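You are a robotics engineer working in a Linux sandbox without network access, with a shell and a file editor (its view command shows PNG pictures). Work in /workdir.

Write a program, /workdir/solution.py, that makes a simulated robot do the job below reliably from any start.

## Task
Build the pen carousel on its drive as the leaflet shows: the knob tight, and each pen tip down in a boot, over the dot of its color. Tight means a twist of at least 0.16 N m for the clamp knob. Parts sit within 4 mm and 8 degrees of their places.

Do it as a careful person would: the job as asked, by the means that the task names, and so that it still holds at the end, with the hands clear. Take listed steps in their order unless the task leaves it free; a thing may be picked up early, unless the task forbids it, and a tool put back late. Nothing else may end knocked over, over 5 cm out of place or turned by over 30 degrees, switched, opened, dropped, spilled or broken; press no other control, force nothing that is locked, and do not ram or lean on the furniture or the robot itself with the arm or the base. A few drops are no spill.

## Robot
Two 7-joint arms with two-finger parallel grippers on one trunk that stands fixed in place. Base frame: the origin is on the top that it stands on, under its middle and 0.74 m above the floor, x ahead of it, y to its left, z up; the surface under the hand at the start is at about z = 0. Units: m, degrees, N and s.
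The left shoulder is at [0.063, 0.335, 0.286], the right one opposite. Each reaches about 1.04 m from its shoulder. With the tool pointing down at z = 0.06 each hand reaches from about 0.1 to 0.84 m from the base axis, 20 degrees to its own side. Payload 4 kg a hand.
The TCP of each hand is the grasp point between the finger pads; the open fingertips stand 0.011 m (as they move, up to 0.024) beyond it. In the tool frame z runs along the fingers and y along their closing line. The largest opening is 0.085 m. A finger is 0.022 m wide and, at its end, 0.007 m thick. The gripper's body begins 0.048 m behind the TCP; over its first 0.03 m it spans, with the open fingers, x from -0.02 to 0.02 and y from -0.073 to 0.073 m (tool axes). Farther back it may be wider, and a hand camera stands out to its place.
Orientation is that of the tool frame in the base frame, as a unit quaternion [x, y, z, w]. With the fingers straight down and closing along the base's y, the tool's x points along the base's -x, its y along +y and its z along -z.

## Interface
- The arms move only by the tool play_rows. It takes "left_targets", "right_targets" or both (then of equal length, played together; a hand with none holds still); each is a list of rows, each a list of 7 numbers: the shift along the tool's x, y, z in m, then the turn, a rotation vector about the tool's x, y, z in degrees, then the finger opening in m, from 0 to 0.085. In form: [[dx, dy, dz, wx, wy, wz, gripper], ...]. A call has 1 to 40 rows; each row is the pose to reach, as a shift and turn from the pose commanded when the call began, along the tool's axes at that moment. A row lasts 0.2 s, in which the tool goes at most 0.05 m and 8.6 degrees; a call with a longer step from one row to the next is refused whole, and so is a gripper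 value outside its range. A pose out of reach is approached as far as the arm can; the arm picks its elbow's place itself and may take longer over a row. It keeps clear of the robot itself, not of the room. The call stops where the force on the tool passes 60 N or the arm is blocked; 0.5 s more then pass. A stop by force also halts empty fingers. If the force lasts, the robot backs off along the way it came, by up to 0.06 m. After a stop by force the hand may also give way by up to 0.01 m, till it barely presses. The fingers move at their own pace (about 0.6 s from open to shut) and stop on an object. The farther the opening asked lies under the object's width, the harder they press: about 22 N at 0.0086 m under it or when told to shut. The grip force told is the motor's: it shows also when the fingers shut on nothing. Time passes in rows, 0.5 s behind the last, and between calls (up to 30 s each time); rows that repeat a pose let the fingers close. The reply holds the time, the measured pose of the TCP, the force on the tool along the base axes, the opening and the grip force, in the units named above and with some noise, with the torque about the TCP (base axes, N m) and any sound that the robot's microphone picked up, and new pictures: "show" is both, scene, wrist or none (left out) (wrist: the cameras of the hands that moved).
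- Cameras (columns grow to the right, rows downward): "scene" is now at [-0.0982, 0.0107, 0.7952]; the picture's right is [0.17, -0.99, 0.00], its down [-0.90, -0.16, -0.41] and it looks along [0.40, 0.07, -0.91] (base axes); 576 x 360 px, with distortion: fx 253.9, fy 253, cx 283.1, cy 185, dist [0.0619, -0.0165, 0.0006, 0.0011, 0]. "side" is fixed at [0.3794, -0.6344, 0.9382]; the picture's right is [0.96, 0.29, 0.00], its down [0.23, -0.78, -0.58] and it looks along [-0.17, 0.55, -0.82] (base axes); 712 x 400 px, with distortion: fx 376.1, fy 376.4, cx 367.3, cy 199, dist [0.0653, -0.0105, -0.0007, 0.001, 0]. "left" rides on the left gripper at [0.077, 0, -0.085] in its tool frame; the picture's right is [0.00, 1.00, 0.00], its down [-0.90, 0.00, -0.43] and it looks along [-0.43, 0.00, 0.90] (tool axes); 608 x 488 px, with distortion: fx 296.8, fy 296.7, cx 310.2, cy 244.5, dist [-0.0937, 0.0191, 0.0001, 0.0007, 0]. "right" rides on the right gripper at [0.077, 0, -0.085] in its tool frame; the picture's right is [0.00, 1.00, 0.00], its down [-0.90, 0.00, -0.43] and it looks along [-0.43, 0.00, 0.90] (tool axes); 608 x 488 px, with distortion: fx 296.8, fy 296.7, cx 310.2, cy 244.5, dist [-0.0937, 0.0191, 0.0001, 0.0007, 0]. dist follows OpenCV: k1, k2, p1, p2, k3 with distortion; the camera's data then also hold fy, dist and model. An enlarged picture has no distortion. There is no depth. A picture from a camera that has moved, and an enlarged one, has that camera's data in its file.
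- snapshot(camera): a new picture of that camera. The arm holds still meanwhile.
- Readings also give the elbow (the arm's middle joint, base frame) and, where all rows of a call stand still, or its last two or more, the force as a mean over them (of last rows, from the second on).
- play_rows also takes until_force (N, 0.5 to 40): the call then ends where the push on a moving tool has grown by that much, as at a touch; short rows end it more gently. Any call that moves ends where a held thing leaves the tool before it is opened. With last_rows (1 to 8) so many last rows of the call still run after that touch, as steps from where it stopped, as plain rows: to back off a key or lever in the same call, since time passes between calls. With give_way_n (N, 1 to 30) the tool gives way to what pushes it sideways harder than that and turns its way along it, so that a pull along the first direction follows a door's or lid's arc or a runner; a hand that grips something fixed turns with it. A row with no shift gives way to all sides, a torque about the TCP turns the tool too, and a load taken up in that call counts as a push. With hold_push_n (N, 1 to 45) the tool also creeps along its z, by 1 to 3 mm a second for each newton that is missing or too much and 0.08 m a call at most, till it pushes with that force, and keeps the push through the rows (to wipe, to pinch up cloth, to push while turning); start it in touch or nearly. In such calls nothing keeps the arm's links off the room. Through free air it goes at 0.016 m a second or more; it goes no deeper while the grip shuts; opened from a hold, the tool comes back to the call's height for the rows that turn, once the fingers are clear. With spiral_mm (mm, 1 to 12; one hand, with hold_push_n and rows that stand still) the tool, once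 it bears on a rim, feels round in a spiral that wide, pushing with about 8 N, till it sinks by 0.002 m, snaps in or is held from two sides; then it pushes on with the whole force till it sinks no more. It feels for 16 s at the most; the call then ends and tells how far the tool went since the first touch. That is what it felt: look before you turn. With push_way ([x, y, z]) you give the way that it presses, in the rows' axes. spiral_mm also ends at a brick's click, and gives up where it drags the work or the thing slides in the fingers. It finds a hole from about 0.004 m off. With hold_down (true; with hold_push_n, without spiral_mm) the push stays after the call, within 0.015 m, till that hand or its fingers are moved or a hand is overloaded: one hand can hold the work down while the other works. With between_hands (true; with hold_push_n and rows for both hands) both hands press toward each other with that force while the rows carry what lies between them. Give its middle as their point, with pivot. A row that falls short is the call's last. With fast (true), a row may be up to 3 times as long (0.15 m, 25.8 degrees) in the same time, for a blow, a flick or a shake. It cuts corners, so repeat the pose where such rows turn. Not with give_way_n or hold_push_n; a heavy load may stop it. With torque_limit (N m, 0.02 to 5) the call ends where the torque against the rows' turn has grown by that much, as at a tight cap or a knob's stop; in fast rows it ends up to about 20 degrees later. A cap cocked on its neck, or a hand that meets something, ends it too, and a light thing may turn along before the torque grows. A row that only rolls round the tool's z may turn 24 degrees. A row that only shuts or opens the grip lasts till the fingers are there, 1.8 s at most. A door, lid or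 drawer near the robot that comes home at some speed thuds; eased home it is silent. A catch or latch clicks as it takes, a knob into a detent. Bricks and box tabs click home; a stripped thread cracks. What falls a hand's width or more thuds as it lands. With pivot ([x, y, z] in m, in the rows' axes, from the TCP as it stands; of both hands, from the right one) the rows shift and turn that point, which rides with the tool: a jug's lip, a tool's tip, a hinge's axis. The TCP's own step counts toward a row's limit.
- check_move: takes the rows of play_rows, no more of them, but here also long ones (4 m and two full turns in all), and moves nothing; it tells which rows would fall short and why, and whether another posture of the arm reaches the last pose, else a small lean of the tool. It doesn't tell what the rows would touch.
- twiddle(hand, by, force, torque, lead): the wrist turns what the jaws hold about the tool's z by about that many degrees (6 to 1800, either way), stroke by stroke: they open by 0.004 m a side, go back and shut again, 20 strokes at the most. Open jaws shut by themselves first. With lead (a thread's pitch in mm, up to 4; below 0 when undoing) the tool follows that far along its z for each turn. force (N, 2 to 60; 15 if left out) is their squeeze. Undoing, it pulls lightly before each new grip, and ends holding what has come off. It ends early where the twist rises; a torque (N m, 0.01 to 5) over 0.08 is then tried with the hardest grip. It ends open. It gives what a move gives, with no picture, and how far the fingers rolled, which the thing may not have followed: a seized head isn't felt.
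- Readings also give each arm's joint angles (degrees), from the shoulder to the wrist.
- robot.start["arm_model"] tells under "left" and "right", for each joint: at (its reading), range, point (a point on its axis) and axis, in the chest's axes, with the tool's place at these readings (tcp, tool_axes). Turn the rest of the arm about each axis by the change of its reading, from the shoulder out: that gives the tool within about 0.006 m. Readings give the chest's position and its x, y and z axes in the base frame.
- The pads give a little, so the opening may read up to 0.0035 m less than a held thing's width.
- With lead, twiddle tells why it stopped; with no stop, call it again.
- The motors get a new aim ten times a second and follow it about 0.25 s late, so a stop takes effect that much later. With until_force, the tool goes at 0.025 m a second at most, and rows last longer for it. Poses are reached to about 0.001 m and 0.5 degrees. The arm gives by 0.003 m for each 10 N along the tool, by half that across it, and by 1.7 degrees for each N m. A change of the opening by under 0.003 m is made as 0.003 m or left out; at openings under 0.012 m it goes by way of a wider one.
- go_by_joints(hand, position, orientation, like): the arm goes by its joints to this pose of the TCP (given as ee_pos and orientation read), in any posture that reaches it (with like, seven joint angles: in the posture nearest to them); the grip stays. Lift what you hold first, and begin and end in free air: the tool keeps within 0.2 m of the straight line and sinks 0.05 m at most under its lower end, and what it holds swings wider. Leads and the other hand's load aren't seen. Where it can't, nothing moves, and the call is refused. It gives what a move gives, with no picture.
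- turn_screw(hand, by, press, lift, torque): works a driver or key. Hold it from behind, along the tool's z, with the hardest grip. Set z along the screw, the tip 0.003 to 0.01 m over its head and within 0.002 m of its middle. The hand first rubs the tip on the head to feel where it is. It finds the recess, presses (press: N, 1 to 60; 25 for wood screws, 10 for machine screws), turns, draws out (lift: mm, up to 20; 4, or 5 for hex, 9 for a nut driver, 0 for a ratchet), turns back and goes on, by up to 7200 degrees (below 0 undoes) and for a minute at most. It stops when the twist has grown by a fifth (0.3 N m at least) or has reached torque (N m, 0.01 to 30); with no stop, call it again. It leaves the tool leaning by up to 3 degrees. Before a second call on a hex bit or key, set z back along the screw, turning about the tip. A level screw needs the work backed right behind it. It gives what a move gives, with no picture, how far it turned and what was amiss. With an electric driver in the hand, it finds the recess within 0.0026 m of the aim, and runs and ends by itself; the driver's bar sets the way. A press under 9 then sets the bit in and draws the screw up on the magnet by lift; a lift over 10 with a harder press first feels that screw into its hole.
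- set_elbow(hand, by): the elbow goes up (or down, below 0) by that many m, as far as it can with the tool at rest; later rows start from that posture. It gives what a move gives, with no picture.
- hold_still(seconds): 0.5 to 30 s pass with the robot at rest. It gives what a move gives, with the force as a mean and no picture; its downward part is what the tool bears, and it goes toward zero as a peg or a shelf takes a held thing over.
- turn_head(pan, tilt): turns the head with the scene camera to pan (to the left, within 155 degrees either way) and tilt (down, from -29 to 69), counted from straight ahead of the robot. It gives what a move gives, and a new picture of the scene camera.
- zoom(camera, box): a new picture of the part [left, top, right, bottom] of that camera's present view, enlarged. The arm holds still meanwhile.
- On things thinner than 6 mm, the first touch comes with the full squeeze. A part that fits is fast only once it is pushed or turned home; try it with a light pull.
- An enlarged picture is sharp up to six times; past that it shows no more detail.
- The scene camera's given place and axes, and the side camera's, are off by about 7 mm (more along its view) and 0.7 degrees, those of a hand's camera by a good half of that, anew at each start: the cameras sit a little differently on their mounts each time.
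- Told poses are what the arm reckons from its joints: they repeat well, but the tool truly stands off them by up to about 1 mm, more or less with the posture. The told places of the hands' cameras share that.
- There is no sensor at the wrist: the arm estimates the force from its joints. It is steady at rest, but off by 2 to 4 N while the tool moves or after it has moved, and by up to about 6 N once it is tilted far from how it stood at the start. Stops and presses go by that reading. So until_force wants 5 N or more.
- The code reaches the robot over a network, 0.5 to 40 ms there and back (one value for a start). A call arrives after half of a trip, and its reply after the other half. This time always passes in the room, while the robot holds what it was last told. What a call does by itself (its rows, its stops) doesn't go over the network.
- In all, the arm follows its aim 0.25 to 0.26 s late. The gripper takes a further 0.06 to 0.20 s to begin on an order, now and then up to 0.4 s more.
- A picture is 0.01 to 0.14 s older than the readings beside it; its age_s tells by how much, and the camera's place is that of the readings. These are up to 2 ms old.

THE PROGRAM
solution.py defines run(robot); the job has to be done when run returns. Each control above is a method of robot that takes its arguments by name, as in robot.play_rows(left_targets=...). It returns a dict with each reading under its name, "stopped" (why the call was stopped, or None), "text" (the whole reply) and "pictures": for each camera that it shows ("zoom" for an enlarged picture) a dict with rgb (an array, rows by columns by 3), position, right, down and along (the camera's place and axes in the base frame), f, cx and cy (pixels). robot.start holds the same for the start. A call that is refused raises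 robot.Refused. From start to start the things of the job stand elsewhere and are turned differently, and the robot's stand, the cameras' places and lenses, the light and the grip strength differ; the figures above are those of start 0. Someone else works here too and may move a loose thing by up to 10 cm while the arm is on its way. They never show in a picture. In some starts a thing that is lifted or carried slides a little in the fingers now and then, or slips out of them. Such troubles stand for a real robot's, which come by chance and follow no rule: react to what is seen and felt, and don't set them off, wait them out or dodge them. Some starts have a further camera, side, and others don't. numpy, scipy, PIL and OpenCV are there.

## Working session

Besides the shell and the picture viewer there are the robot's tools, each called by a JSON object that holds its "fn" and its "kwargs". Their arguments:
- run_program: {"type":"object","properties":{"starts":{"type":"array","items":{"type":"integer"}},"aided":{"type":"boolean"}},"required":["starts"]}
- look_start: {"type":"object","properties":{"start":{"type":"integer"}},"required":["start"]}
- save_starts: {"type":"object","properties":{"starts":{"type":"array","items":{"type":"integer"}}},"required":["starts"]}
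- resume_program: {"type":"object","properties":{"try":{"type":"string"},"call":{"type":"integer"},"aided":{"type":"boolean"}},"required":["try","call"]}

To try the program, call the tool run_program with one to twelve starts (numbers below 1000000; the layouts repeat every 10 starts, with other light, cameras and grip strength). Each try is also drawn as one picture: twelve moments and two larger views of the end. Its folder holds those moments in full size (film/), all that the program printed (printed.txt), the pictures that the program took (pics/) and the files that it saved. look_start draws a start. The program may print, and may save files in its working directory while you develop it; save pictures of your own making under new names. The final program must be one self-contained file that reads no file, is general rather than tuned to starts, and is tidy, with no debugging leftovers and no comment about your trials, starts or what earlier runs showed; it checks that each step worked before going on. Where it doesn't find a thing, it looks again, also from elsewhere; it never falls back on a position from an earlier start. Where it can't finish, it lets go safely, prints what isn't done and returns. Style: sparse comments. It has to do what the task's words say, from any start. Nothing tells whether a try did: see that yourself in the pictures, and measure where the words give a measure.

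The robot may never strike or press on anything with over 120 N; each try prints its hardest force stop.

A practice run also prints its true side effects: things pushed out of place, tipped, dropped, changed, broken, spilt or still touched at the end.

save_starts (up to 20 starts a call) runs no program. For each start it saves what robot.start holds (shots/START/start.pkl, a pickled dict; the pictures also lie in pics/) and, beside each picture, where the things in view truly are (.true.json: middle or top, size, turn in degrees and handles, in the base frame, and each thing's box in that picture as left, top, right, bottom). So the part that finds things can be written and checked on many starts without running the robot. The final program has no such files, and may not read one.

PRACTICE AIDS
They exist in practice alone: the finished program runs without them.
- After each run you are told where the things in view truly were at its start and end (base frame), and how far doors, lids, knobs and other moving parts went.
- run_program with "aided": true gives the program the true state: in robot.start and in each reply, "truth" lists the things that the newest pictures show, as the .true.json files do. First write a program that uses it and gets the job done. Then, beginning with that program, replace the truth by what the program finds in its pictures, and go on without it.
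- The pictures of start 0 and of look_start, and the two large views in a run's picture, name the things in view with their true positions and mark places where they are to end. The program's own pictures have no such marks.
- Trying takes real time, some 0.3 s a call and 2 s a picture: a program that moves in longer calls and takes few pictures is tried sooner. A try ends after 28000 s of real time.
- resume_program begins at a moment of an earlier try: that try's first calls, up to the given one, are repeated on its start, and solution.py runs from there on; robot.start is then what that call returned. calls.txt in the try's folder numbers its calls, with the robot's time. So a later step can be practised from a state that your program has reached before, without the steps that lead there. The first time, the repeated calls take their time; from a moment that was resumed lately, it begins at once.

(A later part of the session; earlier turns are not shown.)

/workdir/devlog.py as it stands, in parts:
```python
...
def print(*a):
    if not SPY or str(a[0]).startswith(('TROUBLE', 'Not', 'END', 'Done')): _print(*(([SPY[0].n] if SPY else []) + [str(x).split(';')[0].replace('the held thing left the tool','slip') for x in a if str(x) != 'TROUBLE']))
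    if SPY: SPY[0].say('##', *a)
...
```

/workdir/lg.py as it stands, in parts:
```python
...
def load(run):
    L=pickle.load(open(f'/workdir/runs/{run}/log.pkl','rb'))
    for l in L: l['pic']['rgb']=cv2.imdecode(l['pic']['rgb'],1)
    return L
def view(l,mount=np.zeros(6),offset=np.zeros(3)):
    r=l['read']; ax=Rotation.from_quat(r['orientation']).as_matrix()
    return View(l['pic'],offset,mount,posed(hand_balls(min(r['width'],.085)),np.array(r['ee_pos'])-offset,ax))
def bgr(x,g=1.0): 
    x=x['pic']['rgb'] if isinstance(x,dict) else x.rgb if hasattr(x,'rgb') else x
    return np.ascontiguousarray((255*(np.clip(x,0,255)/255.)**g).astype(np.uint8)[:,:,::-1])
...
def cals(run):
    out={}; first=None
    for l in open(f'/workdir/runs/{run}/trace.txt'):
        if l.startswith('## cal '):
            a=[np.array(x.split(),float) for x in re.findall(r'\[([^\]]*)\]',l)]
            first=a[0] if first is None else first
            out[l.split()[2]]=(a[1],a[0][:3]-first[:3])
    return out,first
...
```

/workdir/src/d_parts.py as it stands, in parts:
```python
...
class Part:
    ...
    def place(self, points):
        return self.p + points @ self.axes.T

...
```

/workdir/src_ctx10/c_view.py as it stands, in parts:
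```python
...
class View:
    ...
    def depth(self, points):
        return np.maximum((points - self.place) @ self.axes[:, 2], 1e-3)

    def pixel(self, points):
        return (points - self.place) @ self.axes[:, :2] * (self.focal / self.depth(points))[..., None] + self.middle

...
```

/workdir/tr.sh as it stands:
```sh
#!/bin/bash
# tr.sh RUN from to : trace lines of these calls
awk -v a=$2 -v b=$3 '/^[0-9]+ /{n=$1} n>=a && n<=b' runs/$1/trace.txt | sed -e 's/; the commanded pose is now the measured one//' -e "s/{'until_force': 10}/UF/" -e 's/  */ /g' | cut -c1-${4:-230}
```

{"fn": "run_program", "kwargs": {"starts": [128,129,130,131,132,133], "aided": true}}

```text
start 128: the program ran to its end; ended at 1294 s after 549 calls; force stops 0; side effects: none; picture: runs/032_start128/film.png
truly, at the start (base frame, m): carousel wheel middle [0.392, 0.195, 0.012], turned 167.0 degrees; rubber boot middle [0.25, 0.142, 0.01], turned -13.0 degrees; rubber boot middle [0.287, 0.295, 0.01], turned -151.0 degrees; rubber boot middle [0.151, 0.227, 0.01], turned 110.0 degrees; rubber boot middle [0.092, 0.125, 0.01], turned -53.0 degrees; rubber boot middle [0.182, -0.047, 0.01], turned 15.0 degrees; rubber boot middle [0.547, 0.161, 0.01], turned 64.0 degrees; rubber boot middle [0.395, 0.049, 0.01], turned 84.0 degrees; rubber boot middle [0.297, 0.074, 0.01], turned 3.0 degrees; spacer sleeve middle [0.525, 0.068, 0.009], turned -142.0 degrees; pen guide middle [0.404, -0.296, 0.01], turned 5.0 degrees; black plotter pen middle [0.25, -0.436, 0.008], turned 79.0 degrees; red plotter pen middle [0.161, -0.111, 0.008], turned -8.0 degrees; green plotter pen middle [0.421, -0.436, 0.008], turned 157.0 degrees; blue plotter pen middle [0.514, -0.277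, 0.008], turned -176.0 degrees; purple plotter pen middle [0.097, -0.215, 0.008], turned 92.0 degrees
truly, at the end (base frame, m): carousel wheel middle [0.316, -0.075, 0.041], turned 90.0 degrees; rubber boot middle [0.316, -0.033, 0.043], turned -13.0 degrees; rubber boot middle [0.358, -0.074, 0.043], turned -138.0 degrees; rubber boot middle [0.346, -0.105, 0.043], turned 80.0 degrees; rubber boot middle [0.286, -0.105, 0.043], turned -82.0 degrees; rubber boot middle [0.287, -0.045, 0.043], turned 15.0 degrees; rubber boot middle [0.346, -0.045, 0.043], turned 65.0 degrees; rubber boot middle [0.274, -0.075, 0.043], turned -14.0 degrees; rubber boot middle [0.316, -0.117, 0.043], turned 3.0 degrees; spacer sleeve middle [0.317, -0.075, 0.062], turned -173.0 degrees; pen guide middle [0.316, -0.075, 0.08], turned 90.0 degrees; black plotter pen middle [0.274, -0.074, 0.07], turned -166.0 degrees; red plotter pen middle [0.286, -0.105, 0.07], turned 119.0 degrees; green plotter pen middle [0.316, -0.117, 0.07], turned -154.0 degrees; blue plotter pen middle [0.345, -0.105, 0.07], turned -97.0 degrees; purple plotter pen middle [0.358, -0.075, 0.07], turned -104.0 degrees
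39 END cheat {np.int64(5), np.int64(7)} {np.int64(4)}
122 the fingers didn't get the boot
127 the boot isn't where it was
542 Done: the carousel is built and the knob is tight.

start 129: the program ran to its end; ended at 1349 s after 705 calls; force stops 0; side effects: none; picture: runs/032_start129/film.png
truly, at the start (base frame, m): carousel wheel middle [0.466, 0.274, 0.012], turned -86.0 degrees; rubber boot middle [0.253, 0.186, 0.01], turned -47.0 degrees; rubber boot middle [0.433, 0.078, 0.01], turned -55.0 degrees; rubber boot middle [0.353, 0.104, 0.01], turned 38.0 degrees; rubber boot middle [0.295, 0.3, 0.01], turned 9.0 degrees; rubber boot middle [0.287, -0.126, 0.01], turned 14.0 degrees; rubber boot middle [0.358, -0.177, 0.01], turned -98.0 degrees; rubber boot middle [0.213, 0.114, 0.01], turned -35.0 degrees; rubber boot middle [0.201, 0.016, 0.01], turned 41.0 degrees; spacer sleeve middle [0.42, 0.157, 0.009], turned -129.0 degrees; pen guide middle [0.452, -0.418, 0.01], turned -63.0 degrees; black plotter pen middle [0.212, -0.374, 0.008], turned -74.0 degrees; red plotter pen middle [0.374, -0.124, 0.008], turned 52.0 degrees; green plotter pen middle [0.409, -0.073, 0.008], turned 154.0 degrees; blue plotter pen middle [0.481, -0.131, 0.008], turned -21.0 degrees; purple plotter pen middle [0.136, -0.219, 0.008], turned -90.0 degrees
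truly, at the end (base frame, m): carousel wheel middle [0.316, -0.025, 0.041], turned -90.0 degrees; rubber boot middle [0.346, -0.055, 0.043], turned -49.0 degrees; rubber boot middle [0.274, -0.026, 0.043], turned -39.0 degrees; rubber boot middle [0.287, -0.055, 0.043], turned -7.0 degrees; rubber boot middle [0.358, -0.025, 0.043], turned -84.0 degrees; rubber boot middle [0.316, 0.017, 0.043], turned 43.0 degrees; rubber boot middle [0.346, 0.005, 0.043], turned -52.0 degrees; rubber boot middle [0.316, -0.067, 0.043], turned -37.0 degrees; rubber boot middle [0.286, 0.005, 0.043], turned 39.0 degrees; spacer sleeve middle [0.316, -0.025, 0.062], turned -172.0 degrees; pen guide middle [0.316, -0.025, 0.08], turned 92.0 degrees; black plotter pen middle [0.212, -0.374, 0.008], turned -74.0 degrees; red plotter pen middle [0.374, -0.124, 0.008], turned 52.0 degrees; green plotter pen middle [0.318, -0.067, 0.07], turned 156.0 degrees; blue plotter pen middle [0.347, -0.054, 0.07], turned -50.0 degrees; purple plotter pen middle [0.301, -0.212, 0.008], turned -85.0 degrees
39 END cheat {np.int64(0), np.int64(4)} {np.int64(2)}
45 stopped in row 5 (left hand): slip
78 the fingers didn't get the boot
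82 the boot isn't where it was
309 the pen slipped out
355 stopped (right hand): slip
452 the purple pen isn't in sight
485 the purple pen isn't in sight
516 the purple pen isn't in sight
549 the purple pen isn't in sight
582 the purple pen isn't in sight
613 the purple pen isn't in sight
646 the purple pen isn't in sight
679 the purple pen isn't in sight
679 Not done (the purple pen isn't in sight). Left to do: fit the purple pen, fit the yellow pen, fit the brown pen, fit the red pen, fit the black pen.

start 130: the program ran to its end; ended at 2416 s after 1011 calls; force stops 0; side effects: none; picture: runs/032_start130/film.png
truly, at the start (base frame, m): carousel wheel middle [0.402, 0.28, 0.012], turned -96.0 degrees; rubber boot middle [0.392, -0.106, 0.01], turned -179.0 degrees; rubber boot middle [0.278, 0.223, 0.01], turned 129.0 degrees; rubber boot middle [0.204, 0.172, 0.01], turned 59.0 degrees; rubber boot middle [0.088, 0.145, 0.01], turned 167.0 degrees; rubber boot middle [0.504, -0.044, 0.01], turned -12.0 degrees; rubber boot middle [0.363, 0.143, 0.01], turned -75.0 degrees; rubber boot middle [0.26, 0.283, 0.01], turned -19.0 degrees; rubber boot middle [0.205, 0.334, 0.01], turned 7.0 degrees; spacer sleeve middle [0.408, -0.165, 0.009], turned -179.0 degrees; pen guide middle [0.502, -0.292, 0.01], turned 74.0 degrees; black plotter pen middle [0.303, -0.112, 0.007], turned -82.0 degrees; red plotter pen middle [0.095, -0.148, 0.008], turned 164.0 degrees; green plotter pen middle [0.293, -0.089, 0.007], turned -123.0 degrees; blue plotter pen middle [0.215, 0.068, 0.008], turned 151.0 degrees; purple plotter pen middle [0.141, 0.033, 0.008], turned 95.0 degrees
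truly, at the end (base frame, m): carousel wheel middle [0.316, 0.025, 0.041], turned -178.0 degrees; rubber boot middle [0.285, 0.054, 0.043], turned -131.0 degrees; rubber boot middle [0.345, 0.056, 0.043], turned 145.0 degrees; rubber boot middle [0.315, 0.067, 0.043], turned 44.0 degrees; rubber boot middle [0.317, -0.017, 0.043], turned 138.0 degrees; rubber boot middle [0.274, 0.024, 0.043], turned 18.0 degrees; rubber boot middle [0.287, -0.006, 0.043], turned -89.0 degrees; rubber boot middle [0.358, 0.026, 0.043], turned -4.0 degrees; rubber boot middle [0.347, -0.004, 0.043], turned 22.0 degrees; spacer sleeve middle [0.316, 0.026, 0.062], turned -134.0 degrees; pen guide middle [0.316, 0.025, 0.08], turned 90.0 degrees; black plotter pen middle [0.303, -0.112, 0.007], turned -82.0 degrees; red plotter pen middle [0.095, -0.148, 0.008], turned 164.0 degrees; green plotter pen middle [0.293, -0.089, 0.007], turned -123.0 degrees; blue plotter pen middle [0.345, -0.005, 0.069], turned 148.0 degrees; purple plotter pen middle [0.359, 0.025, 0.069], turned 179.0 degrees
40 END cheat {np.int64(1), np.int64(4)} {np.int64(3)}
1009 Not done (the pen doesn't go in). Left to do: fit the orange pen, fit the green pen, fit the yellow pen, fit the brown pen, fit the red pen, fit the black pen.

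start 131: the program ran to its end; ended at 2134 s after 843 calls; force stops 0; side effects: none; picture: runs/032_start131/film.png
truly, at the start (base frame, m): carousel wheel middle [0.416, 0.243, 0.012], turned -17.0 degrees; rubber boot middle [0.169, 0.156, 0.01], turned -105.0 degrees; rubber boot middle [0.112, 0.211, 0.01], turned -127.0 degrees; rubber boot middle [0.383, 0.049, 0.01], turned 162.0 degrees; rubber boot middle [0.209, 0.309, 0.01], turned 144.0 degrees; rubber boot middle [0.281, -0.126, 0.01], turned 162.0 degrees; rubber boot middle [0.358, 0.393, 0.01], turned 50.0 degrees; rubber boot middle [0.244, 0.217, 0.01], turned 157.0 degrees; rubber boot middle [0.111, 0.066, 0.01], turned -14.0 degrees; spacer sleeve middle [0.411, 0.005, 0.009], turned -43.0 degrees; pen guide middle [0.237, -0.404, 0.01], turned 131.0 degrees; black plotter pen middle [0.155, -0.094, 0.008], turned 88.0 degrees; red plotter pen middle [0.319, -0.243, 0.008], turned -88.0 degrees; green plotter pen middle [0.012, -0.219, 0.008], turned 154.0 degrees; blue plotter pen middle [0.401, -0.041, 0.008], turned -98.0 degrees; purple plotter pen middle [0.289, -0.188, 0.008], turned -59.0 degrees
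truly, at the end (base frame, m): carousel wheel middle [0.266, 0.025, 0.041], turned -89.0 degrees; rubber boot middle [0.266, 0.067, 0.043], turned -117.0 degrees; rubber boot middle [0.266, -0.017, 0.043], turned -158.0 degrees; rubber boot middle [0.224, 0.024, 0.043], turned -166.0 degrees; rubber boot middle [0.296, -0.005, 0.043], turned 102.0 degrees; rubber boot middle [0.236, 0.054, 0.043], turned 133.0 degrees; rubber boot middle [0.308, 0.025, 0.043], turned -55.0 degrees; rubber boot middle [0.295, 0.055, 0.043], turned -140.0 degrees; rubber boot middle [0.236, -0.005, 0.043], turned -32.0 degrees; spacer sleeve middle [0.266, 0.026, 0.062], turned -43.0 degrees; pen guide middle [0.266, 0.025, 0.08], turned -178.0 degrees; black plotter pen middle [0.224, 0.024, 0.07], turned 135.0 degrees; red plotter pen middle [0.237, -0.006, 0.07], turned -111.0 degrees; green plotter pen middle [0.267, -0.017, 0.07], turned -95.0 degrees; blue plotter pen middle [0.297, -0.004, 0.07], turned -117.0 degrees; purple plotter pen middle [0.308, 0.026, 0.07], turned -98.0 degrees
39 END cheat {np.int64(2), np.int64(6)} {np.int64(5)}
71 the boot doesn't seem to sit right
342 stopped (right hand): slip
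380 the left arm has no free way
610 stopped (right hand): slip
659 stopped (left hand): slip
776 the brown pen isn't where it was
819 Done: the carousel is built and the knob is tight.

start 132: the program ran to its end; ended at 1738 s after 685 calls; force stops 0; side effects: none; picture: runs/032_start132/film.png
truly, at the start (base frame, m): carousel wheel middle [0.418, 0.095, 0.012], turned 53.0 degrees; rubber boot middle [0.321, 0.219, 0.01], turned -48.0 degrees; rubber boot middle [0.466, -0.138, 0.01], turned -119.0 degrees; rubber boot middle [0.12, 0.231, 0.01], turned 18.0 degrees; rubber boot middle [0.131, 0.032, 0.01], turned -72.0 degrees; rubber boot middle [0.362, 0.27, 0.01], turned -86.0 degrees; rubber boot middle [0.185, -0.185, 0.01], turned 38.0 degrees; rubber boot middle [0.216, 0.107, 0.01], turned -110.0 degrees; rubber boot middle [0.21, 0.048, 0.01], turned -127.0 degrees; spacer sleeve middle [0.018, -0.201, 0.009], turned 18.0 degrees; pen guide middle [0.321, -0.263, 0.01], turned -179.0 degrees; black plotter pen middle [0.37, -0.159, 0.008], turned -32.0 degrees; red plotter pen middle [0.405, -0.083, 0.008], turned -122.0 degrees; green plotter pen middle [0.176, -0.099, 0.008], turned -15.0 degrees; blue plotter pen middle [0.387, -0.358, 0.008], turned -118.0 degrees; purple plotter pen middle [0.342, -0.447, 0.008], turned 165.0 degrees
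truly, at the end (base frame, m): carousel wheel middle [0.266, -0.075, 0.041], turned 0.0 degrees; rubber boot middle [0.296, -0.045, 0.043], turned -82.0 degrees; rubber boot middle [0.236, -0.104, 0.043], turned -118.0 degrees; rubber boot middle [0.296, -0.105, 0.043], turned -10.0 degrees; rubber boot middle [0.224, -0.074, 0.043], turned -42.0 degrees; rubber boot middle [0.308, -0.075, 0.043], turned -101.0 degrees; rubber boot middle [0.266, -0.117, 0.043], turned 68.0 degrees; rubber boot middle [0.266, -0.033, 0.043], turned -141.0 degrees; rubber boot middle [0.237, -0.045, 0.043], turned -112.0 degrees; spacer sleeve middle [0.266, -0.075, 0.062], turned 79.0 degrees; pen guide middle [0.266, -0.075, 0.08], turned -92.0 degrees; black plotter pen middle [0.224, -0.074, 0.07], turned -3.0 degrees; red plotter pen middle [0.235, -0.104, 0.07], turned -154.0 degrees; green plotter pen middle [0.264, -0.117, 0.07], turned -89.0 degrees; blue plotter pen middle [0.294, -0.105, 0.07], turned -63.0 degrees; purple plotter pen middle [0.308, -0.076, 0.07], turned -141.0 degrees
39 END cheat {np.int64(0), np.int64(3)} {np.int64(4)}
660 Done: the carousel is built and the knob is tight.

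start 133: the program ran to its end; ended at 1436 s after 568 calls; force stops 0; side effects: none; picture: runs/032_start133/film.png
truly, at the start (base frame, m): carousel wheel middle [0.405, 0.199, 0.012], turned 120.0 degrees; rubber boot middle [0.205, -0.071, 0.01], turned -69.0 degrees; rubber boot middle [0.301, 0.347, 0.01], turned 62.0 degrees; rubber boot middle [0.361, 0.085, 0.01], turned -155.0 degrees; rubber boot middle [0.199, 0.152, 0.01], turned 98.0 degrees; rubber boot middle [0.177, 0.023, 0.01], turned 50.0 degrees; rubber boot middle [0.522, -0.124, 0.01], turned 162.0 degrees; rubber boot middle [0.406, 0.086, 0.01], turned 79.0 degrees; rubber boot middle [0.175, -0.034, 0.01], turned 33.0 degrees; spacer sleeve middle [0.17, -0.339, 0.009], turned -120.0 degrees; pen guide middle [0.464, -0.334, 0.01], turned 136.0 degrees; black plotter pen middle [0.475, -0.042, 0.008], turned 96.0 degrees; red plotter pen middle [0.358, -0.173, 0.008], turned -1.0 degrees; green plotter pen middle [0.322, -0.387, 0.008], turned 129.0 degrees; blue plotter pen middle [0.134, -0.126, 0.008], turned 174.0 degrees; purple plotter pen middle [0.21, -0.416, 0.008], turned 90.0 degrees
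truly, at the end (base frame, m): carousel wheel middle [0.316, -0.025, 0.041], turned 90.0 degrees; rubber boot middle [0.316, -0.067, 0.043], turned -67.0 degrees; rubber boot middle [0.358, -0.025, 0.043], turned 62.0 degrees; rubber boot middle [0.286, 0.005, 0.043], turned 143.0 degrees; rubber boot middle [0.346, 0.005, 0.043], turned 82.0 degrees; rubber boot middle [0.274, -0.025, 0.043], turned 79.0 degrees; rubber boot middle [0.346, -0.055, 0.043], turned -170.0 degrees; rubber boot middle [0.316, 0.017, 0.043], turned 63.0 degrees; rubber boot middle [0.286, -0.054, 0.043], turned 62.0 degrees; spacer sleeve middle [0.316, -0.025, 0.062], turned 12.0 degrees; pen guide middle [0.316, -0.025, 0.08], turned -88.0 degrees; black plotter pen middle [0.274, -0.027, 0.07], turned 147.0 degrees; red plotter pen middle [0.288, -0.056, 0.07], turned 48.0 degrees; green plotter pen middle [0.318, -0.067, 0.07], turned 171.0 degrees; blue plotter pen middle [0.347, -0.053, 0.07], turned -119.0 degrees; purple plotter pen middle [0.358, -0.023, 0.07], turned -142.0 degrees
39 END cheat {np.int64(2), np.int64(6)} {np.int64(3)}
90 the fingers didn't get the boot
96 the boot isn't where it was
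563 Done: the carousel is built and the knob is tight.
```

```bash
cd /workdir && for s in 128 129 130 131 132 133; do echo "== $s"; grep -E "^##" runs/032_start$s/trace.txt | sed -n '/knob \[/,$p' | grep -E "take|nudge|lay|hunt|locate|TROUBLE|nib -|flipped|seat |confirm" | sed -e 's/  */ /g' | cut -c3-110 | awk '{print $1}' | uniq -c | awk '{printf "%s%s ",$2,($1>1?"x"$1:"")}'; echo; done; echo; grep -nE "^##" runs/032_start130/trace.txt | sed -n '/knob \[/,$p' | sed -e 's/  */ /g' | cut -c1-150 | head -70
```

```text
== 128
take seat confirm take seat confirm take seat confirm take lay track take seat confirm take lay take seat confirm take seat confirm take seat confirm take lay take seat confirm take lay track take lay take seat confirm nib hunt locate hunt locate take lay take seat confirm 
== 129
take seat confirm take TROUBLE take TROUBLE hunt locate take seat confirm take lay take seat confirm take lay take seat confirm TROUBLE hunt locate TROUBLE hunt locate TROUBLE hunt locate TROUBLE hunt locate TROUBLE hunt locate TROUBLE hunt locate TROUBLE hunt locate TROUBLE 
== 130
take seat confirm take lay take seat confirm take lay take seat confirm take lay track take lay track take lay track take lay track take lay track take lay track take lay track take lay track take lay track take lay track take lay track take lay track take lay track take lay track take lay track take lay track take lay track take lay track take lay track take lay track take lay track take lay track take lay track take lay track take lay track take lay track take lay track take lay track take lay track take lay track take lay track take lay track take lay track take lay 
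== 131
take seat confirm take seat confirm take lay take seat confirm take lay TROUBLE hunt locate take seat confirm TROUBLE take lay track take seatx2 lay take lay track take lay track take lay track take seat confirm take seat confirm take lay track take lay take lay track take lay TROUBLE hunt locate take lay track take lay TROUBLE hunt locate take lay take seat confirm take lay track take lay take lay take seat confirm TROUBLE hunt locate take lay take seat confirm 
== 132
take seat confirm take seat confirm take lay track take lay take seat confirm take lay take seat confirm nudgex2 take lay take lay take seat confirm take seat confirm take lay take seat confirm take lay take seat confirm take lay track take lay take lay take seat confirm nib hunt locate take lay take seat confirm 
== 133
take seat confirm take seat confirm take seat confirm take seat confirm take lay track take lay take lay track take lay track take seat confirm take lay take seat confirm take seat confirm take lay take seat confirm take lay track take lay take lay take seat confirm 

306:## track knob [ 0.0122 -0.7423 0. ] 0.78 0.78 
307:## take knob None right cost 0.1 [ 0.4359 -0.0409 0.012 ] 0.0292 0.0412 0
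314:## load knob [0. 0.0375 0. ] 0.72 [0. 0. 0.] True
316:## carrier [ 0.1133 -0.066 -0.0539] -0.0 0.64
319:## seat Seat(kind='knob', dot=None) fall 0.1 cost 0.0 [ 0.0421 0.2172 -0.5244]
324:## confirm knob [ 0.8231 -0.0486 -0.3301] 0.92
339:## knob [0.3152 0.0249 0.0899] 0.83 2
342:## track pen [ 0.4723 -0.1146 0. ] 0.87 0.87 
343:## colour [7, 2, 0, 3, 5, 1, 6, 4] [0.08 0.07 0.09 0.08 0.11 0.21 0.24 0.23]
344:## take pen 0 right cost 4.1 [0.147 0.0332 0.0082] 0.016399999999999998 0.028399999999999998 25
349:## lay [ 0.42 -0.15 0.0089] cost 1.9
358:## track pen [ 1.6536 0.7067 -0.0046] 0.83 0.85 
359:## colour [7, 2, 3, 5, 1, 6, 4, 0] [0.08 0.07 0.08 0.11 0.21 0.24 0.23 0.05]
360:## take pen 0 right cost 1.4 [ 0.4217 -0.1493 0.0082] 0.012 0.024 35
367:## load pen [-1.125 1.5959 0.0843] 0.80 [ 0.4896 -3.094 -0.8749] True
369:## carrier [0.0503 0.346 0.432 ] 0.1 0.76
372:## seat Seat(kind='pen', dot=0) fall 2.6 cost 0.2 [ 0.1976 0.4864 -0.414 ]
377:## confirm pen [0.454 0.3386 0.76 ] 0.81
383:## track pen [0.2781 0.2199 0. ] 0.90 0.9 
384:## colour [7, 2, 3, 5, 1, 6, 4] [0.03 0.07 0.08 0.11 0.21 0.24 0.23]
385:## take pen 7 left cost 5.1 [0.2175 0.0745 0.0082] 0.012 0.019 -40
390:## lay [0.42 0.21 0.0089] cost 2.3
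401:## track pen [-3.9828 -1.7889 -0.0092] 0.48 0.9 
402:## colour [2, 3, 5, 1, 6, 4, 7] [0.07 0.08 0.11 0.21 0.24 0.23 0.15]
403:## take pen 7 left cost 1.2 [0.416 0.2082 0.0082] 0.012 0.024 -45
411:## load pen [0.8508 0.7336 0.5986] 0.77 [ 1.3335 -0.0231 -1.8954] True
413:## carrier [0.1683 0.3833 0.0332] 0.4 0.76
416:## seat Seat(kind='pen', dot=7) fall 2.9 cost 0.4 [-0.0339 0.1818 -0.1304]
421:## confirm pen [-0.6772 -0.9219 -0.2297] 0.95
424:## track pen [-0.5312 -0.3076 0. ] 0.95 0.95 
425:## colour [2, 3, 5, 1, 6, 4] [0.07 0.08 0.11 0.12 0.24 0.23]
426:## track pen [-1.4032 -0.0479 -0. ] 0.92 0.92 
427:## take pen 1 left cost 5.1 [ 0.1122 -0.1747 0.0082] 0.012 0.024 0
432:## lay [0.45 0.21 0.0089] cost 2.6
443:## track pen [ 0.0641 0.8914 -0.0054] 0.73 0.88 flipped 
444:## colour [2, 3, 5, 6, 4, 1] [0.07 0.08 0.11 0.24 0.23 0.04]
448:## track pen [-0.1522 -0.0211 0. ] 0.88 0.88 
449:## colour [2, 3, 5, 6, 4, 1] [0.07 0.08 0.11 0.24 0.23 0.04]
450:## take pen 1 left cost 1.0 [0.4499 0.2109 0.0082] 0.012 0.024 35
458:## load pen [-0.0767 -0.0982 -0.5053] 0.90 [-100.5445 0.0292 148.4533] True
460:## carrier [-0.0428 -0.044 0.1222] 0.0 0.78
461:## lay [0.45 0.21 0.0089] cost 2.7
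472:## track pen [ 0.8191 1.6025 -0.0146] 0.69 0.91 flipped 
473:## colour [2, 3, 5, 6, 4, 1] [0.07 0.08 0.11 0.24 0.23 0.03]
477:## track pen [ 0.1873 0.6331 -0. ] 0.91 0.91 
478:## colour [2, 3, 5, 6, 4, 1] [0.07 0.08 0.11 0.24 0.23 0.01]
479:## take pen 1 left cost 1.0 [0.451 0.2122 0.0082] 0.012 0.024 35
487:## load pen [-0.5716 0.0083 -1.3297] 0.83 [-123.4343 0.2105 129.4694] True
489:## carrier [ 0.167 -0.2243 0.1473] 0.2 0.78
490:## lay [0.45 0.21 0.0096] cost 2.0
500:## track pen [ 0.4016 2.0161 -0.0082] 0.63 0.88 flipped 
501:## colour [2, 3, 5, 6, 4, 1] [0.07 0.08 0.11 0.24 0.23 0.07]
505:## track pen [-0.0458 0.7214 0. ] 0.88 0.88 
506:## colour [2, 3, 5, 6, 4, 1] [0.07 0.08 0.11 0.24 0.23 0.07]
507:## take pen 1 left cost 0.5 [0.4504 0.2127 0.0082] 0.012 0.024 57
515:## load pen [-0.5115 -0.0545 -0.7317] 0.81 [163.7195 0.6814 -74.2102] True
517:## carrier [ 0.4286 -0.2686 0.0909] 0.2 0.74
518:## lay [0.45 0.21 0.009] cost 2.0
529:## track pen [0.6667 0.4914 0. ] 0.75 0.89 flipped 
530:## colour [2, 3, 5, 6, 4, 1] [0.07 0.08 0.11 0.24 0.23 0.06]
534:## track pen [-0.391 0.5817 0. ] 0.91 0.91 
535:## colour [2, 3, 5, 6, 4, 1] [0.07 0.08 0.11 0.24 0.23 0.06]
536:## take pen 1 left cost 0.5 [0.4503 0.2111 0.0083] 0.012 0.024 57
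544:## load pen [-0.4879 -0.0608 -0.5828] 0.82 [163.6238 -0.2908 -74.098 ] True
546:## carrier [ 0.4758 -0.2728 0.0727] 0.2 0.75
547:## lay [0.45 0.21 0.009] cost 2.0
558:## track pen [ 0.4895 1.1868 -0.1008] 0.72 0.81 flipped 
559:## colour [2, 3, 5, 6, 4, 1] [0.07 0.08 0.11 0.24 0.23 0.06]
563:## track pen [-0.3374 0.496 0. ] 0.89 0.89 
564:## colour [2, 3, 5, 6, 4, 1] [0.07 0.08 0.11 0.24 0.23 0.07]
```

```bash
cd /workdir && grep -E "^##|^(30[5-9]|35[0-6]) " runs/032_start129/trace.txt | sed -n '/knob \[0/,$p' | sed -e 's/  */ /g' | cut -c1-190 | head -90
```

```text
(no output)
```

```bash
cd /workdir && awk '/^[0-9]+ /{n=$1} n>=268 && (/^##/ || (n>=305&&n<=310) || (n>=352&&n<=357)) {print n": "$0}' runs/032_start129/trace.txt | sed -e 's/  */ /g' | cut -c1-190 | head -90
```

```text
268: ## carrier [ 0.2314 -0.0981 -0.0962] 0.4 0.47
270: ## seat Seat(kind='guide', dot=None) fall 0.3 cost 0.2 [-0.0137 -0.018 -0.4469]
274: ## confirm guide [ 0.0602 -0.2955 -0.0551] 0.79
276: ## track knob [ 0.2385 -0.7816 0. ] 0.91 0.91 
276: ## take knob None right cost 0.2 [ 0.4682 -0.218 0.012 ] 0.0292 0.0412 0
282: ## load knob [ 0. -1.0073 0. ] 0.85 [0. 0. 0.] True
283: ## carrier [ 0.12 -0.292 -0.1337] 0.2 0.69
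285: ## seat Seat(kind='knob', dot=None) fall 0.4 cost 0.0 [ 0.0257 0.3138 -0.2233]
289: ## confirm knob [ 0.1994 -0.3159 -0.1439] 0.95
303: ## knob [ 0.316 -0.0238 0.0897] 0.88 2
305: 305 zoom r [223, 146, 397, 285] # 87
305: ## track pen [-0.768 0.0583 0. ] 0.98 0.98 
305: ## colour [0, 5, 1, 7, 3, 2, 4, 6] [0.12 0.08 0.23 0.07 0.03 0.15 0.02 0.14]
305: ## take pen 0 right cost 1.3 [ 0.1281 -0.2182 0.0082] 0.012 0.024 45
306: 306 play r 724+2.4 [ 0.1538 -0.2182 0.0615] q [-14 58 -49 127 21 54 127] F [0.6, -1.1, -1.2] w 0.0244 0.2 (2, [25.3, -0.1, 60.8, 24.0]) 
307: 307 play r 727+2.2 [ 0.1546 -0.2179 0.0266] q [-12 62 -44 127 24 49 127] F [1.2, -1.0, -0.3] w 0.0244 0.1 (8, [-24.7, 0.0, 24.7, 24.0]) {'until_force': 10} 
308: 308 play r 728+0.9 [ 0.1548 -0.2178 0.0267] q [-12 62 -44 127 24 49 127] F [1.0, -1.2, -0.4] w 0.0118 32.8 (1, [0.0, 0.0, 0.0, 4.0]) 
309: 309 play r 729+1.5 [ 0.1548 -0.2182 0.0969] q [-17 53 -53 127 16 58 128] F [1.6, -0.6, -0.9] w 0.0118 0.0 (5, [49.5, 0.0, -49.5, 4.0]) 
309: ## TROUBLE the pen slipped out
310: 310 play r 730+1.4 [ 0.1549 -0.2183 0.0966] q [-17 53 -53 127 16 58 128] F [1.5, -0.5, -0.7] w 0.0178 0.0 (1, [0.0, 0.0, 0.0, 17.8]) 
343: ## track pen [ 0.5006 0.938 -0. ] 0.91 0.91 
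343: ## colour [5, 1, 7, 3, 2, 4, 6] [0.08 0.23 0.07 0.03 0.15 0.02 0.14]
343: ## take pen 7 right cost 1.0 [ 0.4796 -0.1349 0.0082] 0.012 0.024 57
352: 352 go_b r 818+4.8 [ 0.4354 -0.1364 0.1469] q [ -4 28 -2 141 72 -44 -49] F [1.0, 0.4, -1.8] w 0.0118 32.7 
352: REFUSED go_by_joints {'position': array([ 0.225, -0.044, 0.3 ]), 'like': array([ -5.93 , 14.337, -80.523, 103.62 , 14.684, 74.468, 131.692])} it found no way there; nothing moved
353: 353 go_b r 821+2.7 [ 0.4654 -0.1593 0.1254] q [-12 41 1 131 88 -57 -11] F [0.3, 0.4, -1.2] w 0.0118 32.1 
353: REFUSED go_by_joints {'position': array([ 0.129, -0.219, 0.28 ]), 'like': array([ 59.1, -24.2, 0.3, 129. , 0.3, 75.4, 134.7])} it found no way there; nothing moved
354: 354 go_b r 823+2.2 [ 0.4643 -0.1591 0.0999] q [ 12 50 35 132 83 -82 -8] F [0.2, -0.6, -2.2] w 0.0118 32.7 
354: REFUSED go_by_joints {'position': array([ 0.129, -0.219, 0.28 ]), 'like': array([ 59.1, -24.2, 0.3, 129. , 0.3, 75.4, 134.7])} it found no way there; nothing moved
355: 355 go_b r 826+2.5 [ 0.4522 -0.1385 0.1334] q [ 2 33 9 138 75 -52 -38] F [0.9, 0.7, -0.5] w 0.0033 0.1 stopped (right hand): the held thing left the tool; the commanded pose is now the 
355: ## TROUBLE stopped (right hand): the held thing left the tool; the commanded pose is now the measured one
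356: 356 play r 827+1.1 [ 0.4523 -0.1384 0.1335] q [ 2 33 9 138 75 -52 -38] F [0.9, 0.8, -0.5] w 0.0085 0.1 (1, [0.0, 0.0, 0.0, 9.3]) 
357: 357 play r 828+0.9 [ 0.4522 -0.1386 0.1601] q [ 2 28 8 137 80 -50 -45] F [-0.4, 0.3, -2.0] w 0.0085 0.0 (2, [18.9, -8.4, -16.8, 9.3]) 
368: ## hunt pen 7 [ 0.5338 -0.2278 0.01 ] 3
368: ## locate pen [ 0.5349 -0.2293 0.0094] [-0.58 0.81 0.13] support 0.84 colour 0.94 open 0.15
370: ## track pen [ 0.7884 -0.6516 -0. ] 0.94 0.94 
370: ## colour [5, 1, 3, 2, 4, 6, 7] [0.08 0.23 0.03 0.15 0.02 0.14 0.13]
370: ## take pen 7 right cost 0.7 [ 0.5357 -0.2299 0.0094] 0.012 0.024 45
376: ## load pen [-1.2554 -0.3173 1.1187] 0.82 [ 0.3986 -3.805 -0.649 ] True
377: ## carrier [-0.1943 -0.0381 0.0931] 0.3 0.82
379: ## seat Seat(kind='pen', dot=7) fall 3.3 cost 0.2 [ 0.285 -0.3874 0.2881]
383: ## confirm pen [ 0.2883 -0.0051 -0.2287] 0.89
385: ## track pen [-0.1361 -0.2549 -0. ] 0.97 0.97 
385: ## colour [5, 1, 3, 2, 4, 6] [0.08 0.26 0.03 0.15 0.02 0.14]
385: ## take pen 1 right cost 4.3 [ 0.1558 -0.1156 0.0082] 0.012 0.024 -20
389: ## lay [ 0.45 -0.24 0.0089] cost 2.2
397: ## track pen [ 0.9177 0.7534 -0. ] 0.97 0.97 
397: ## colour [5, 3, 2, 4, 6, 1] [0.08 0.03 0.15 0.02 0.14 0.09]
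399: ## track pen [0.161 0.109 0. ] 0.93 0.93 
399: ## colour [5, 3, 2, 4, 6, 1] [0.08 0.03 0.15 0.02 0.14 0.08]
399: ## take pen 1 right cost 1.1 [ 0.4511 -0.2391 0.0082] 0.012 0.024 35
406: ## load pen [-1.4007 -1.6525 2.282 ] 0.97 [-0.1716 -4.343 0.407 ] True
407: ## carrier [-0.1603 0.2071 0.3079] 0.8 0.83
410: ## load pen [ 0.1097 -1.9603 0.0622] 0.64 [ 2.4954 0.0871 -4.3998] True
411: ## carrier [ 0.0789 -0.5458 0.7 ] 0.7 0.78
413: ## seat Seat(kind='pen', dot=1) fall 2.8 cost 0.8 [-0.1452 -2.0195 -0.228 ]
417: ## confirm pen [0.6402 0.8033 0.4215] 0.93
422: ## track pen [-0.4465 -1.2683 -0. ] 0.80 0.8 
422: ## colour [5, 3, 2, 4, 6] [0.08 0.03 0.15 0.02 0.22]
425: ## track pen [-0.1372 -0.2635 0. ] 0.85 0.85 
425: ## colour [5, 3, 2, 4, 6] [0.08 0.03 0.15 0.02 0.2 ]
425: ## take pen 6 right cost 6.9 [ 0.412 -0.0661 0.0082] 0.012 0.016 -20
429: ## lay [ 0.45 -0.24 0.0089] cost 1.5
438: ## track pen [-5.0721 2.5644 0. ] 0.40 0.88 
438: ## colour [5, 3, 2, 4, 6] [0.08 0.03 0.15 0.02 0.03]
438: ## take pen 6 right cost 1.2 [ 0.4449 -0.2374 0.0082] 0.012 0.024 -35
445: ## load pen [-0.3071 0.2854 4.4411] 0.99 [-3.2276 1.1409 4.0993] True
446: ## carrier [-0.4251 0.6055 0.1672] 2.4 0.80
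448: ## seat Seat(kind='pen', dot=6) fall 2.5 cost 0.3 [-0.0069 -0.4178 -0.4504]
452: ## confirm pen [ 0.0093 -0.4133 -0.157 ] 0.93
452: ## TROUBLE the purple pen isn't in sight
460: ## hunt pen 0 [ 0.3163 -0.0238 0.04 ] 3
460: ## locate pen [ 0.2323 -0.1078 0.09 ] [0. 0. 1.] support 0.00 colour 0.35 open -1.23
485: ## TROUBLE the purple pen isn't in sight
493: ## hunt pen 0 [ 0.3163 -0.0238 0.04 ] 3
493: ## locate pen [0.3925 0.0613 0.0814] [-0.17 0.35 0.92] support 0.12 colour 0.35 open -0.89
516: ## TROUBLE the purple pen isn't in sight
524: ## hunt pen 0 [ 0.3163 -0.0238 0.04 ] 3
524: ## locate pen [ 0.2423 -0.1018 0.102 ] [0. 0. 1.] support 0.00 colour 0.35 open -1.19
549: ## TROUBLE the purple pen isn't in sight
557: ## hunt pen 0 [ 0.3163 -0.0238 0.04 ] 3
557: ## locate pen [ 0.2376 -0.109 0.0583] [ 0.15 -0.02 0.99] support 0.07 colour 0.35 open -1.64
582: ## TROUBLE the purple pen isn't in sight
590: ## hunt pen 0 [ 0.3163 -0.0238 0.04 ] 3
590: ## locate pen [0.3983 0.0562 0.09 ] [0. 0. 1.] support 0.00 colour 0.35 open -1.17
613: ## TROUBLE the purple pen isn't in sight
621: ## hunt pen 0 [ 0.3163 -0.0238 0.04 ] 3
621: ## locate pen [ 0.2361 -0.1102 0.0576] [ 0.15 -0.05 0.99] support 0.08 colour 0.35 open -1.61
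646: ## TROUBLE the purple pen isn't in sight
654: ## hunt pen 0 [ 0.3163 -0.0238 0.04 ] 3
```

```bash
cd /workdir && ls runs/032_start129 runs/032_start129/film | head -30; ./tr.sh 032_start129 310 343 110 | grep -E "zoom|##" | head -30; cat x11.py
```

```text
runs/032_start129:
calls.txt
film
film.png
log.pkl
pics
printed.txt
solution.py
trace.txt

runs/032_start129/film:
00_0s.png
01_46s.png
02_84s.png
03_153s.png
04_223s.png
05_278s.png
06_391s.png
07_483s.png
08_768s.png
09_1057s.png
10_1180s.png
11_1349s.png
313 zoom r [124, 0, 484, 290] # 88
315 zoom r [124, 0, 484, 290] # 89
317 zoom r [124, 0, 484, 290] # 90
319 zoom r [124, 0, 484, 290] # 91
321 zoom r [124, 0, 484, 290] # 92
323 zoom r [124, 0, 484, 290] # 93
325 zoom r [124, 0, 484, 290] # 94
328 zoom l [124, 0, 484, 290] # 95
330 zoom l [124, 0, 484, 290] # 96
332 zoom l [124, 0, 484, 290] # 97
334 zoom l [124, 0, 484, 290] # 98
336 zoom l [124, 0, 484, 290] # 99
338 zoom l [124, 0, 484, 290] # 100
343 zoom r [223, 152, 396, 291] # 101
## track pen [ 0.5006 0.938 -0. ] 0.91 0.91 
## colour [5, 1, 7, 3, 2, 4, 6] [0.08 0.23 0.07 0.03 0.15 0.02 0.14]
## take pen 7 right cost 1.0 [ 0.4796 -0.1349 0.0082] 0.012 0.024 57
from x7 import *
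def world2(run,k,i0,cls=None):
    L=load(run); job=(cls or Builder)(Fake(k%10)); V=[]
    for arm in job.arms: job.park(arm)
    for arm in job.arms[::-1]:
        W=[view(l) for l in L[i0:i0+18] if l['hand']==arm.name]
        rough=job.drive if job.drive is not None else max(map(spot_drive,W[:6]),key=lambda t:t[0])[1]
        assert job.adjust(arm,W[:6],W[6:],rough); V+=W[:6]
    job.map_room(V)
    return L,V,job
if __name__=='__main__':
    L,V,job=world2(sys.argv[1],int(sys.argv[1].split('start')[1]),int(sys.argv[2]))
    cv2.imwrite('v/a.png',picture(job,V))
    P=job.room.parts
    print({n:sum(p.kind==n for p in P) for n in SHAPES})
```

View /workdir/runs/032_start129/film.png

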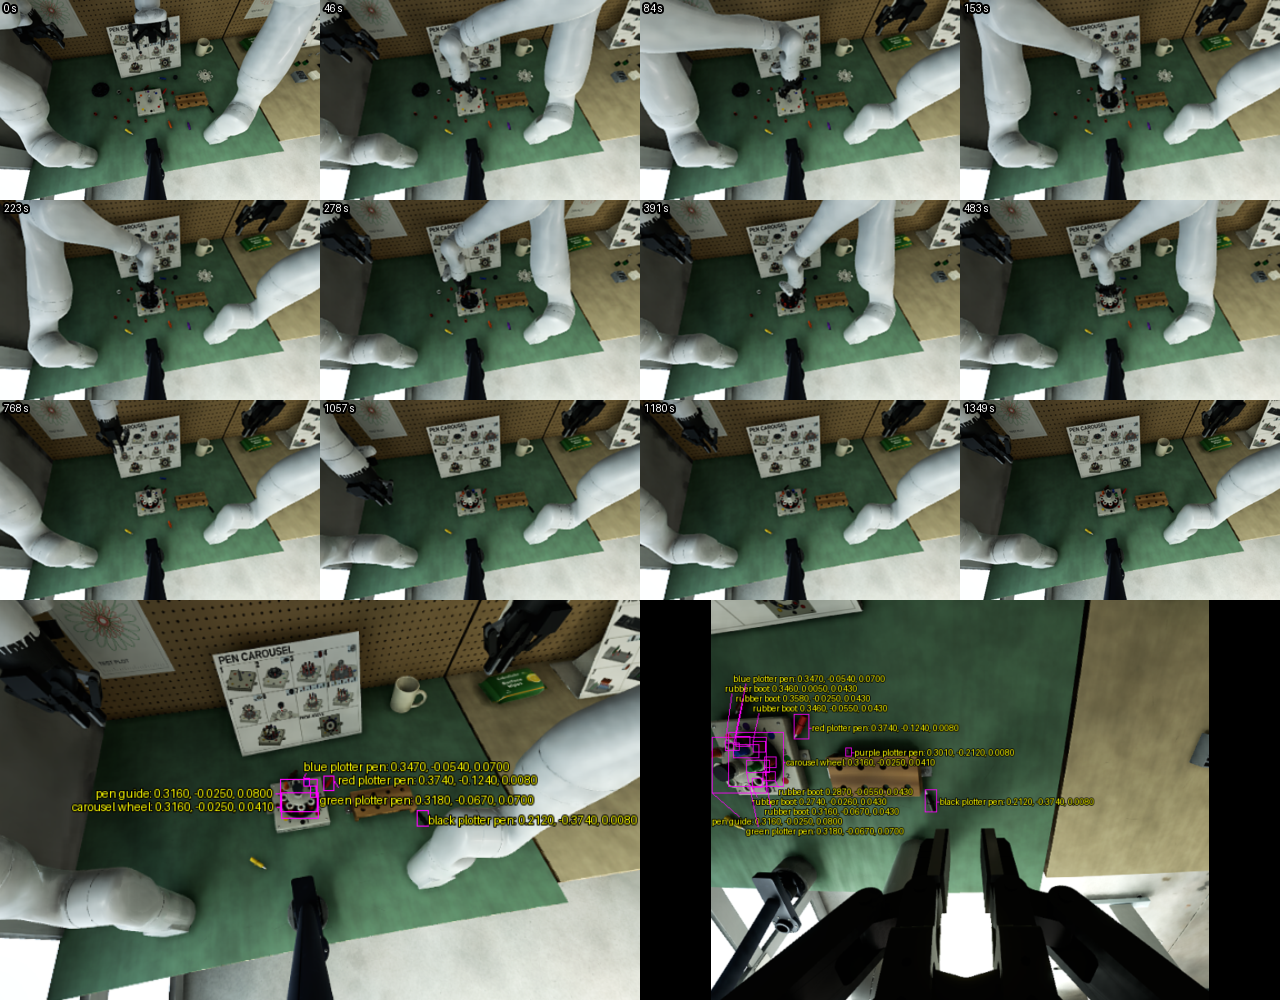

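```bash
cd /workdir && cat > q33.py <<'E'
from lg import *
run='032_start129'; L=load(run); C,drive=cals(run); T=np.array([.301,-.212,.008]); ims=[]
for i,l in enumerate(L):
    if i<87: continue
    v=view(l,*C[l['hand']]); u=v.pixel(T)
    if v.depth(T)>0 and 30<u[0]<578 and 30<u[1]<458:
        s=v.focal/v.depth(T); r=int(s*.07); im=cv2.getRectSubPix(bgr(l,.8),(2*r,2*r),tuple(u.tolist())); im=cv2.resize(im,(300,300),interpolation=cv2.INTER_CUBIC)
        cv2.putText(im,'%d %.2f %.2f'%(i,*v.place[:2]),(3,14),0,.5,(255,255,0)); ims.append(im)
print(len(ims)); ims=ims[:12]; ims+=[ims[0]*0]*(12-len(ims))
cv2.imwrite('v/a.png',np.vstack([np.hstack(ims[i:i+4]) for i in (0,4,8)]))
E
python3 q33.py; cat src/b_room.py
```

```text
45


LENS = np.array([0.077, 0.0, -0.085])
LENS_AXES = np.array([[0, 1, 0], [-0.903, 0, -0.43], [-0.43, 0, 0.903]])
CELL = 0.004
GRID = np.stack(np.meshgrid(np.arange(-0.2, 0.9, CELL), np.arange(-0.8, 0.8, CELL), [0.0], indexing="ij"), -1)[:, :, 0]


def fingertip(opening):
    """How far the fingertips stand beyond the TCP."""
    return math.sqrt(0.057 ** 2 - (opening / 2 - 0.0055) ** 2) - 0.0323


def hand_balls(opening):
    """Balls (x, y, z, radius) in the tool frame that make up the gripper and its camera."""
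    tip, y = fingertip(opening), opening / 2
    side = [(x, y + 0.0035, tip - z, 0.0035) for x in (-0.008, 0, 0.008) for z in (0.003, 0.009, 0.016, 0.024, 0.033)]
    side += [(x, y + 0.0085, tip - z, 0.005) for x in (-0.0065, 0, 0.0065) for z in (0.0115, 0.02, 0.03)]
    side += [(x, y + out, -z, 0.006) for x in (-0.009, 0.009)
             for out, z in ((0.008, 0.017), (0.019, 0.023), (0.029, 0.024))]
    side += [(0, y + out, -0.034, 0.016) for out in (0.012, 0.022)]
    side += [(0, out, -z, 0.023) for out, z in ((0.018, 0.07), (0.018, 0.085), (0.05, 0.062), (0.05, 0.08))]
    body = [(0, 0, -z, 0.05) for z in (0.125, 0.165, 0.21, 0.26)]
    body += [(-0.036, 0, -0.103, 0.026), (0.055, 0, -0.11, 0.026), (0.083, 0, -0.1, 0.028)]
    return np.vstack([side, np.array(side) * [1, -1, 1, 1], body])


def posed(balls, p, axes):
    centres = p[..., None, :] + balls[:, :3] @ np.swapaxes(axes, -1, -2)
    return np.concatenate([centres, np.broadcast_to(balls[:, 3:], centres.shape[:-1] + (1,))], -1)


def block(centre, top, radius=0.0, half=(0.0, 0.0), yaw=0.0):
    """An upright prism on a rectangle that is grown by radius."""
    return centre[0], centre[1], yaw, half[0], half[1], radius, top


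def outside(prism, points):
    """Horizontal distance of points from a block, below 0 within its rounding."""
    x, y, yaw, length, width, radius, _ = prism
    c, s = math.cos(math.radians(yaw)), math.sin(math.radians(yaw))
    dx, dy = points[..., 0] - x, points[..., 1] - y
    return np.hypot(np.maximum(np.abs(c * dx + s * dy) - length, 0),
                    np.maximum(np.abs(c * dy - s * dx) - width, 0)) - radius


def rim(prism, z):
    x, y, yaw, length, width, radius, _ = prism
    corners = np.array([[i * length, j * width, 0] for i in (-1, 1) for j in (-1, 1)])
    return [x, y, z] + (corners[:, None] + radius * heading(np.arange(0, 360, 30))).reshape(-1, 3) @ rot("z", yaw).T


class Room:
    """What stands where: the robot's own posts, the fixtures, the parts, and all ground not seen to be free."""

    def __init__(self):
        self.posts, self.fixtures, self.parts = [], [], []
        self.rack, self.wall = None, 0.5
        self.to_unknown, self.unknown_top = np.zeros(GRID.shape[:2]), 0.2
        self.lean = np.zeros(GRID.shape[1])

    def enter_ground(self, free, drive):
        """Takes over a map of the free ground. The straight edge behind the drive is the leaflet, which leans back."""
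        self.to_unknown, self.unknown_top = ndimage.distance_transform_edt(free) * CELL, 0.3
        edge, behind = GRID[free.argmin(0), 0, 0], np.abs(GRID[0, :, 1] - drive[1]) < 0.21
        self.lean = 0.45 * (behind & (edge > np.median(edge[behind]) - 0.015))

    def blocks(self, skip):
        return self.fixtures + [b for part in self.parts if part not in skip for b in part.blocks()]

    def free_radius(self, points):
        cells = (points[..., :2] - GRID[0, 0, :2]) / CELL
        cells[..., 0] -= np.interp(points[..., 1], GRID[0, :, 1], self.lean) * points[..., 2] / CELL
        return ndimage.map_coordinates(self.to_unknown, cells.reshape(-1, 2).T, order=1).reshape(cells.shape[:-1])

    def gaps(self, balls, skip=()):
        """Distance of each ball from the nearest thing but the parts to skip, up to 0.05."""
        flat = balls.reshape(-1, 4)
        z, radius = flat[:, 2], flat[:, 3]
        gap = np.hypot(self.free_radius(flat), np.maximum(z - self.unknown_top, 0))
        gap = np.minimum(gap, np.minimum(self.wall - flat[:, 1], radius + 0.05))
        for prisms in (self.posts, self.blocks(skip)):
            low = np.flatnonzero(z - radius < max([b[6] for b in prisms], default=0) + 0.05)
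            near, least = flat[low], gap[low]
            for prism in prisms:
                across, over = outside(prism, near), near[:, 2] - prism[6]
                least = np.minimum(least, np.hypot(np.maximum(across, 0), np.maximum(over, 0)))
            gap[low] = least
        return (gap - radius).reshape(balls.shape[:-1])
```

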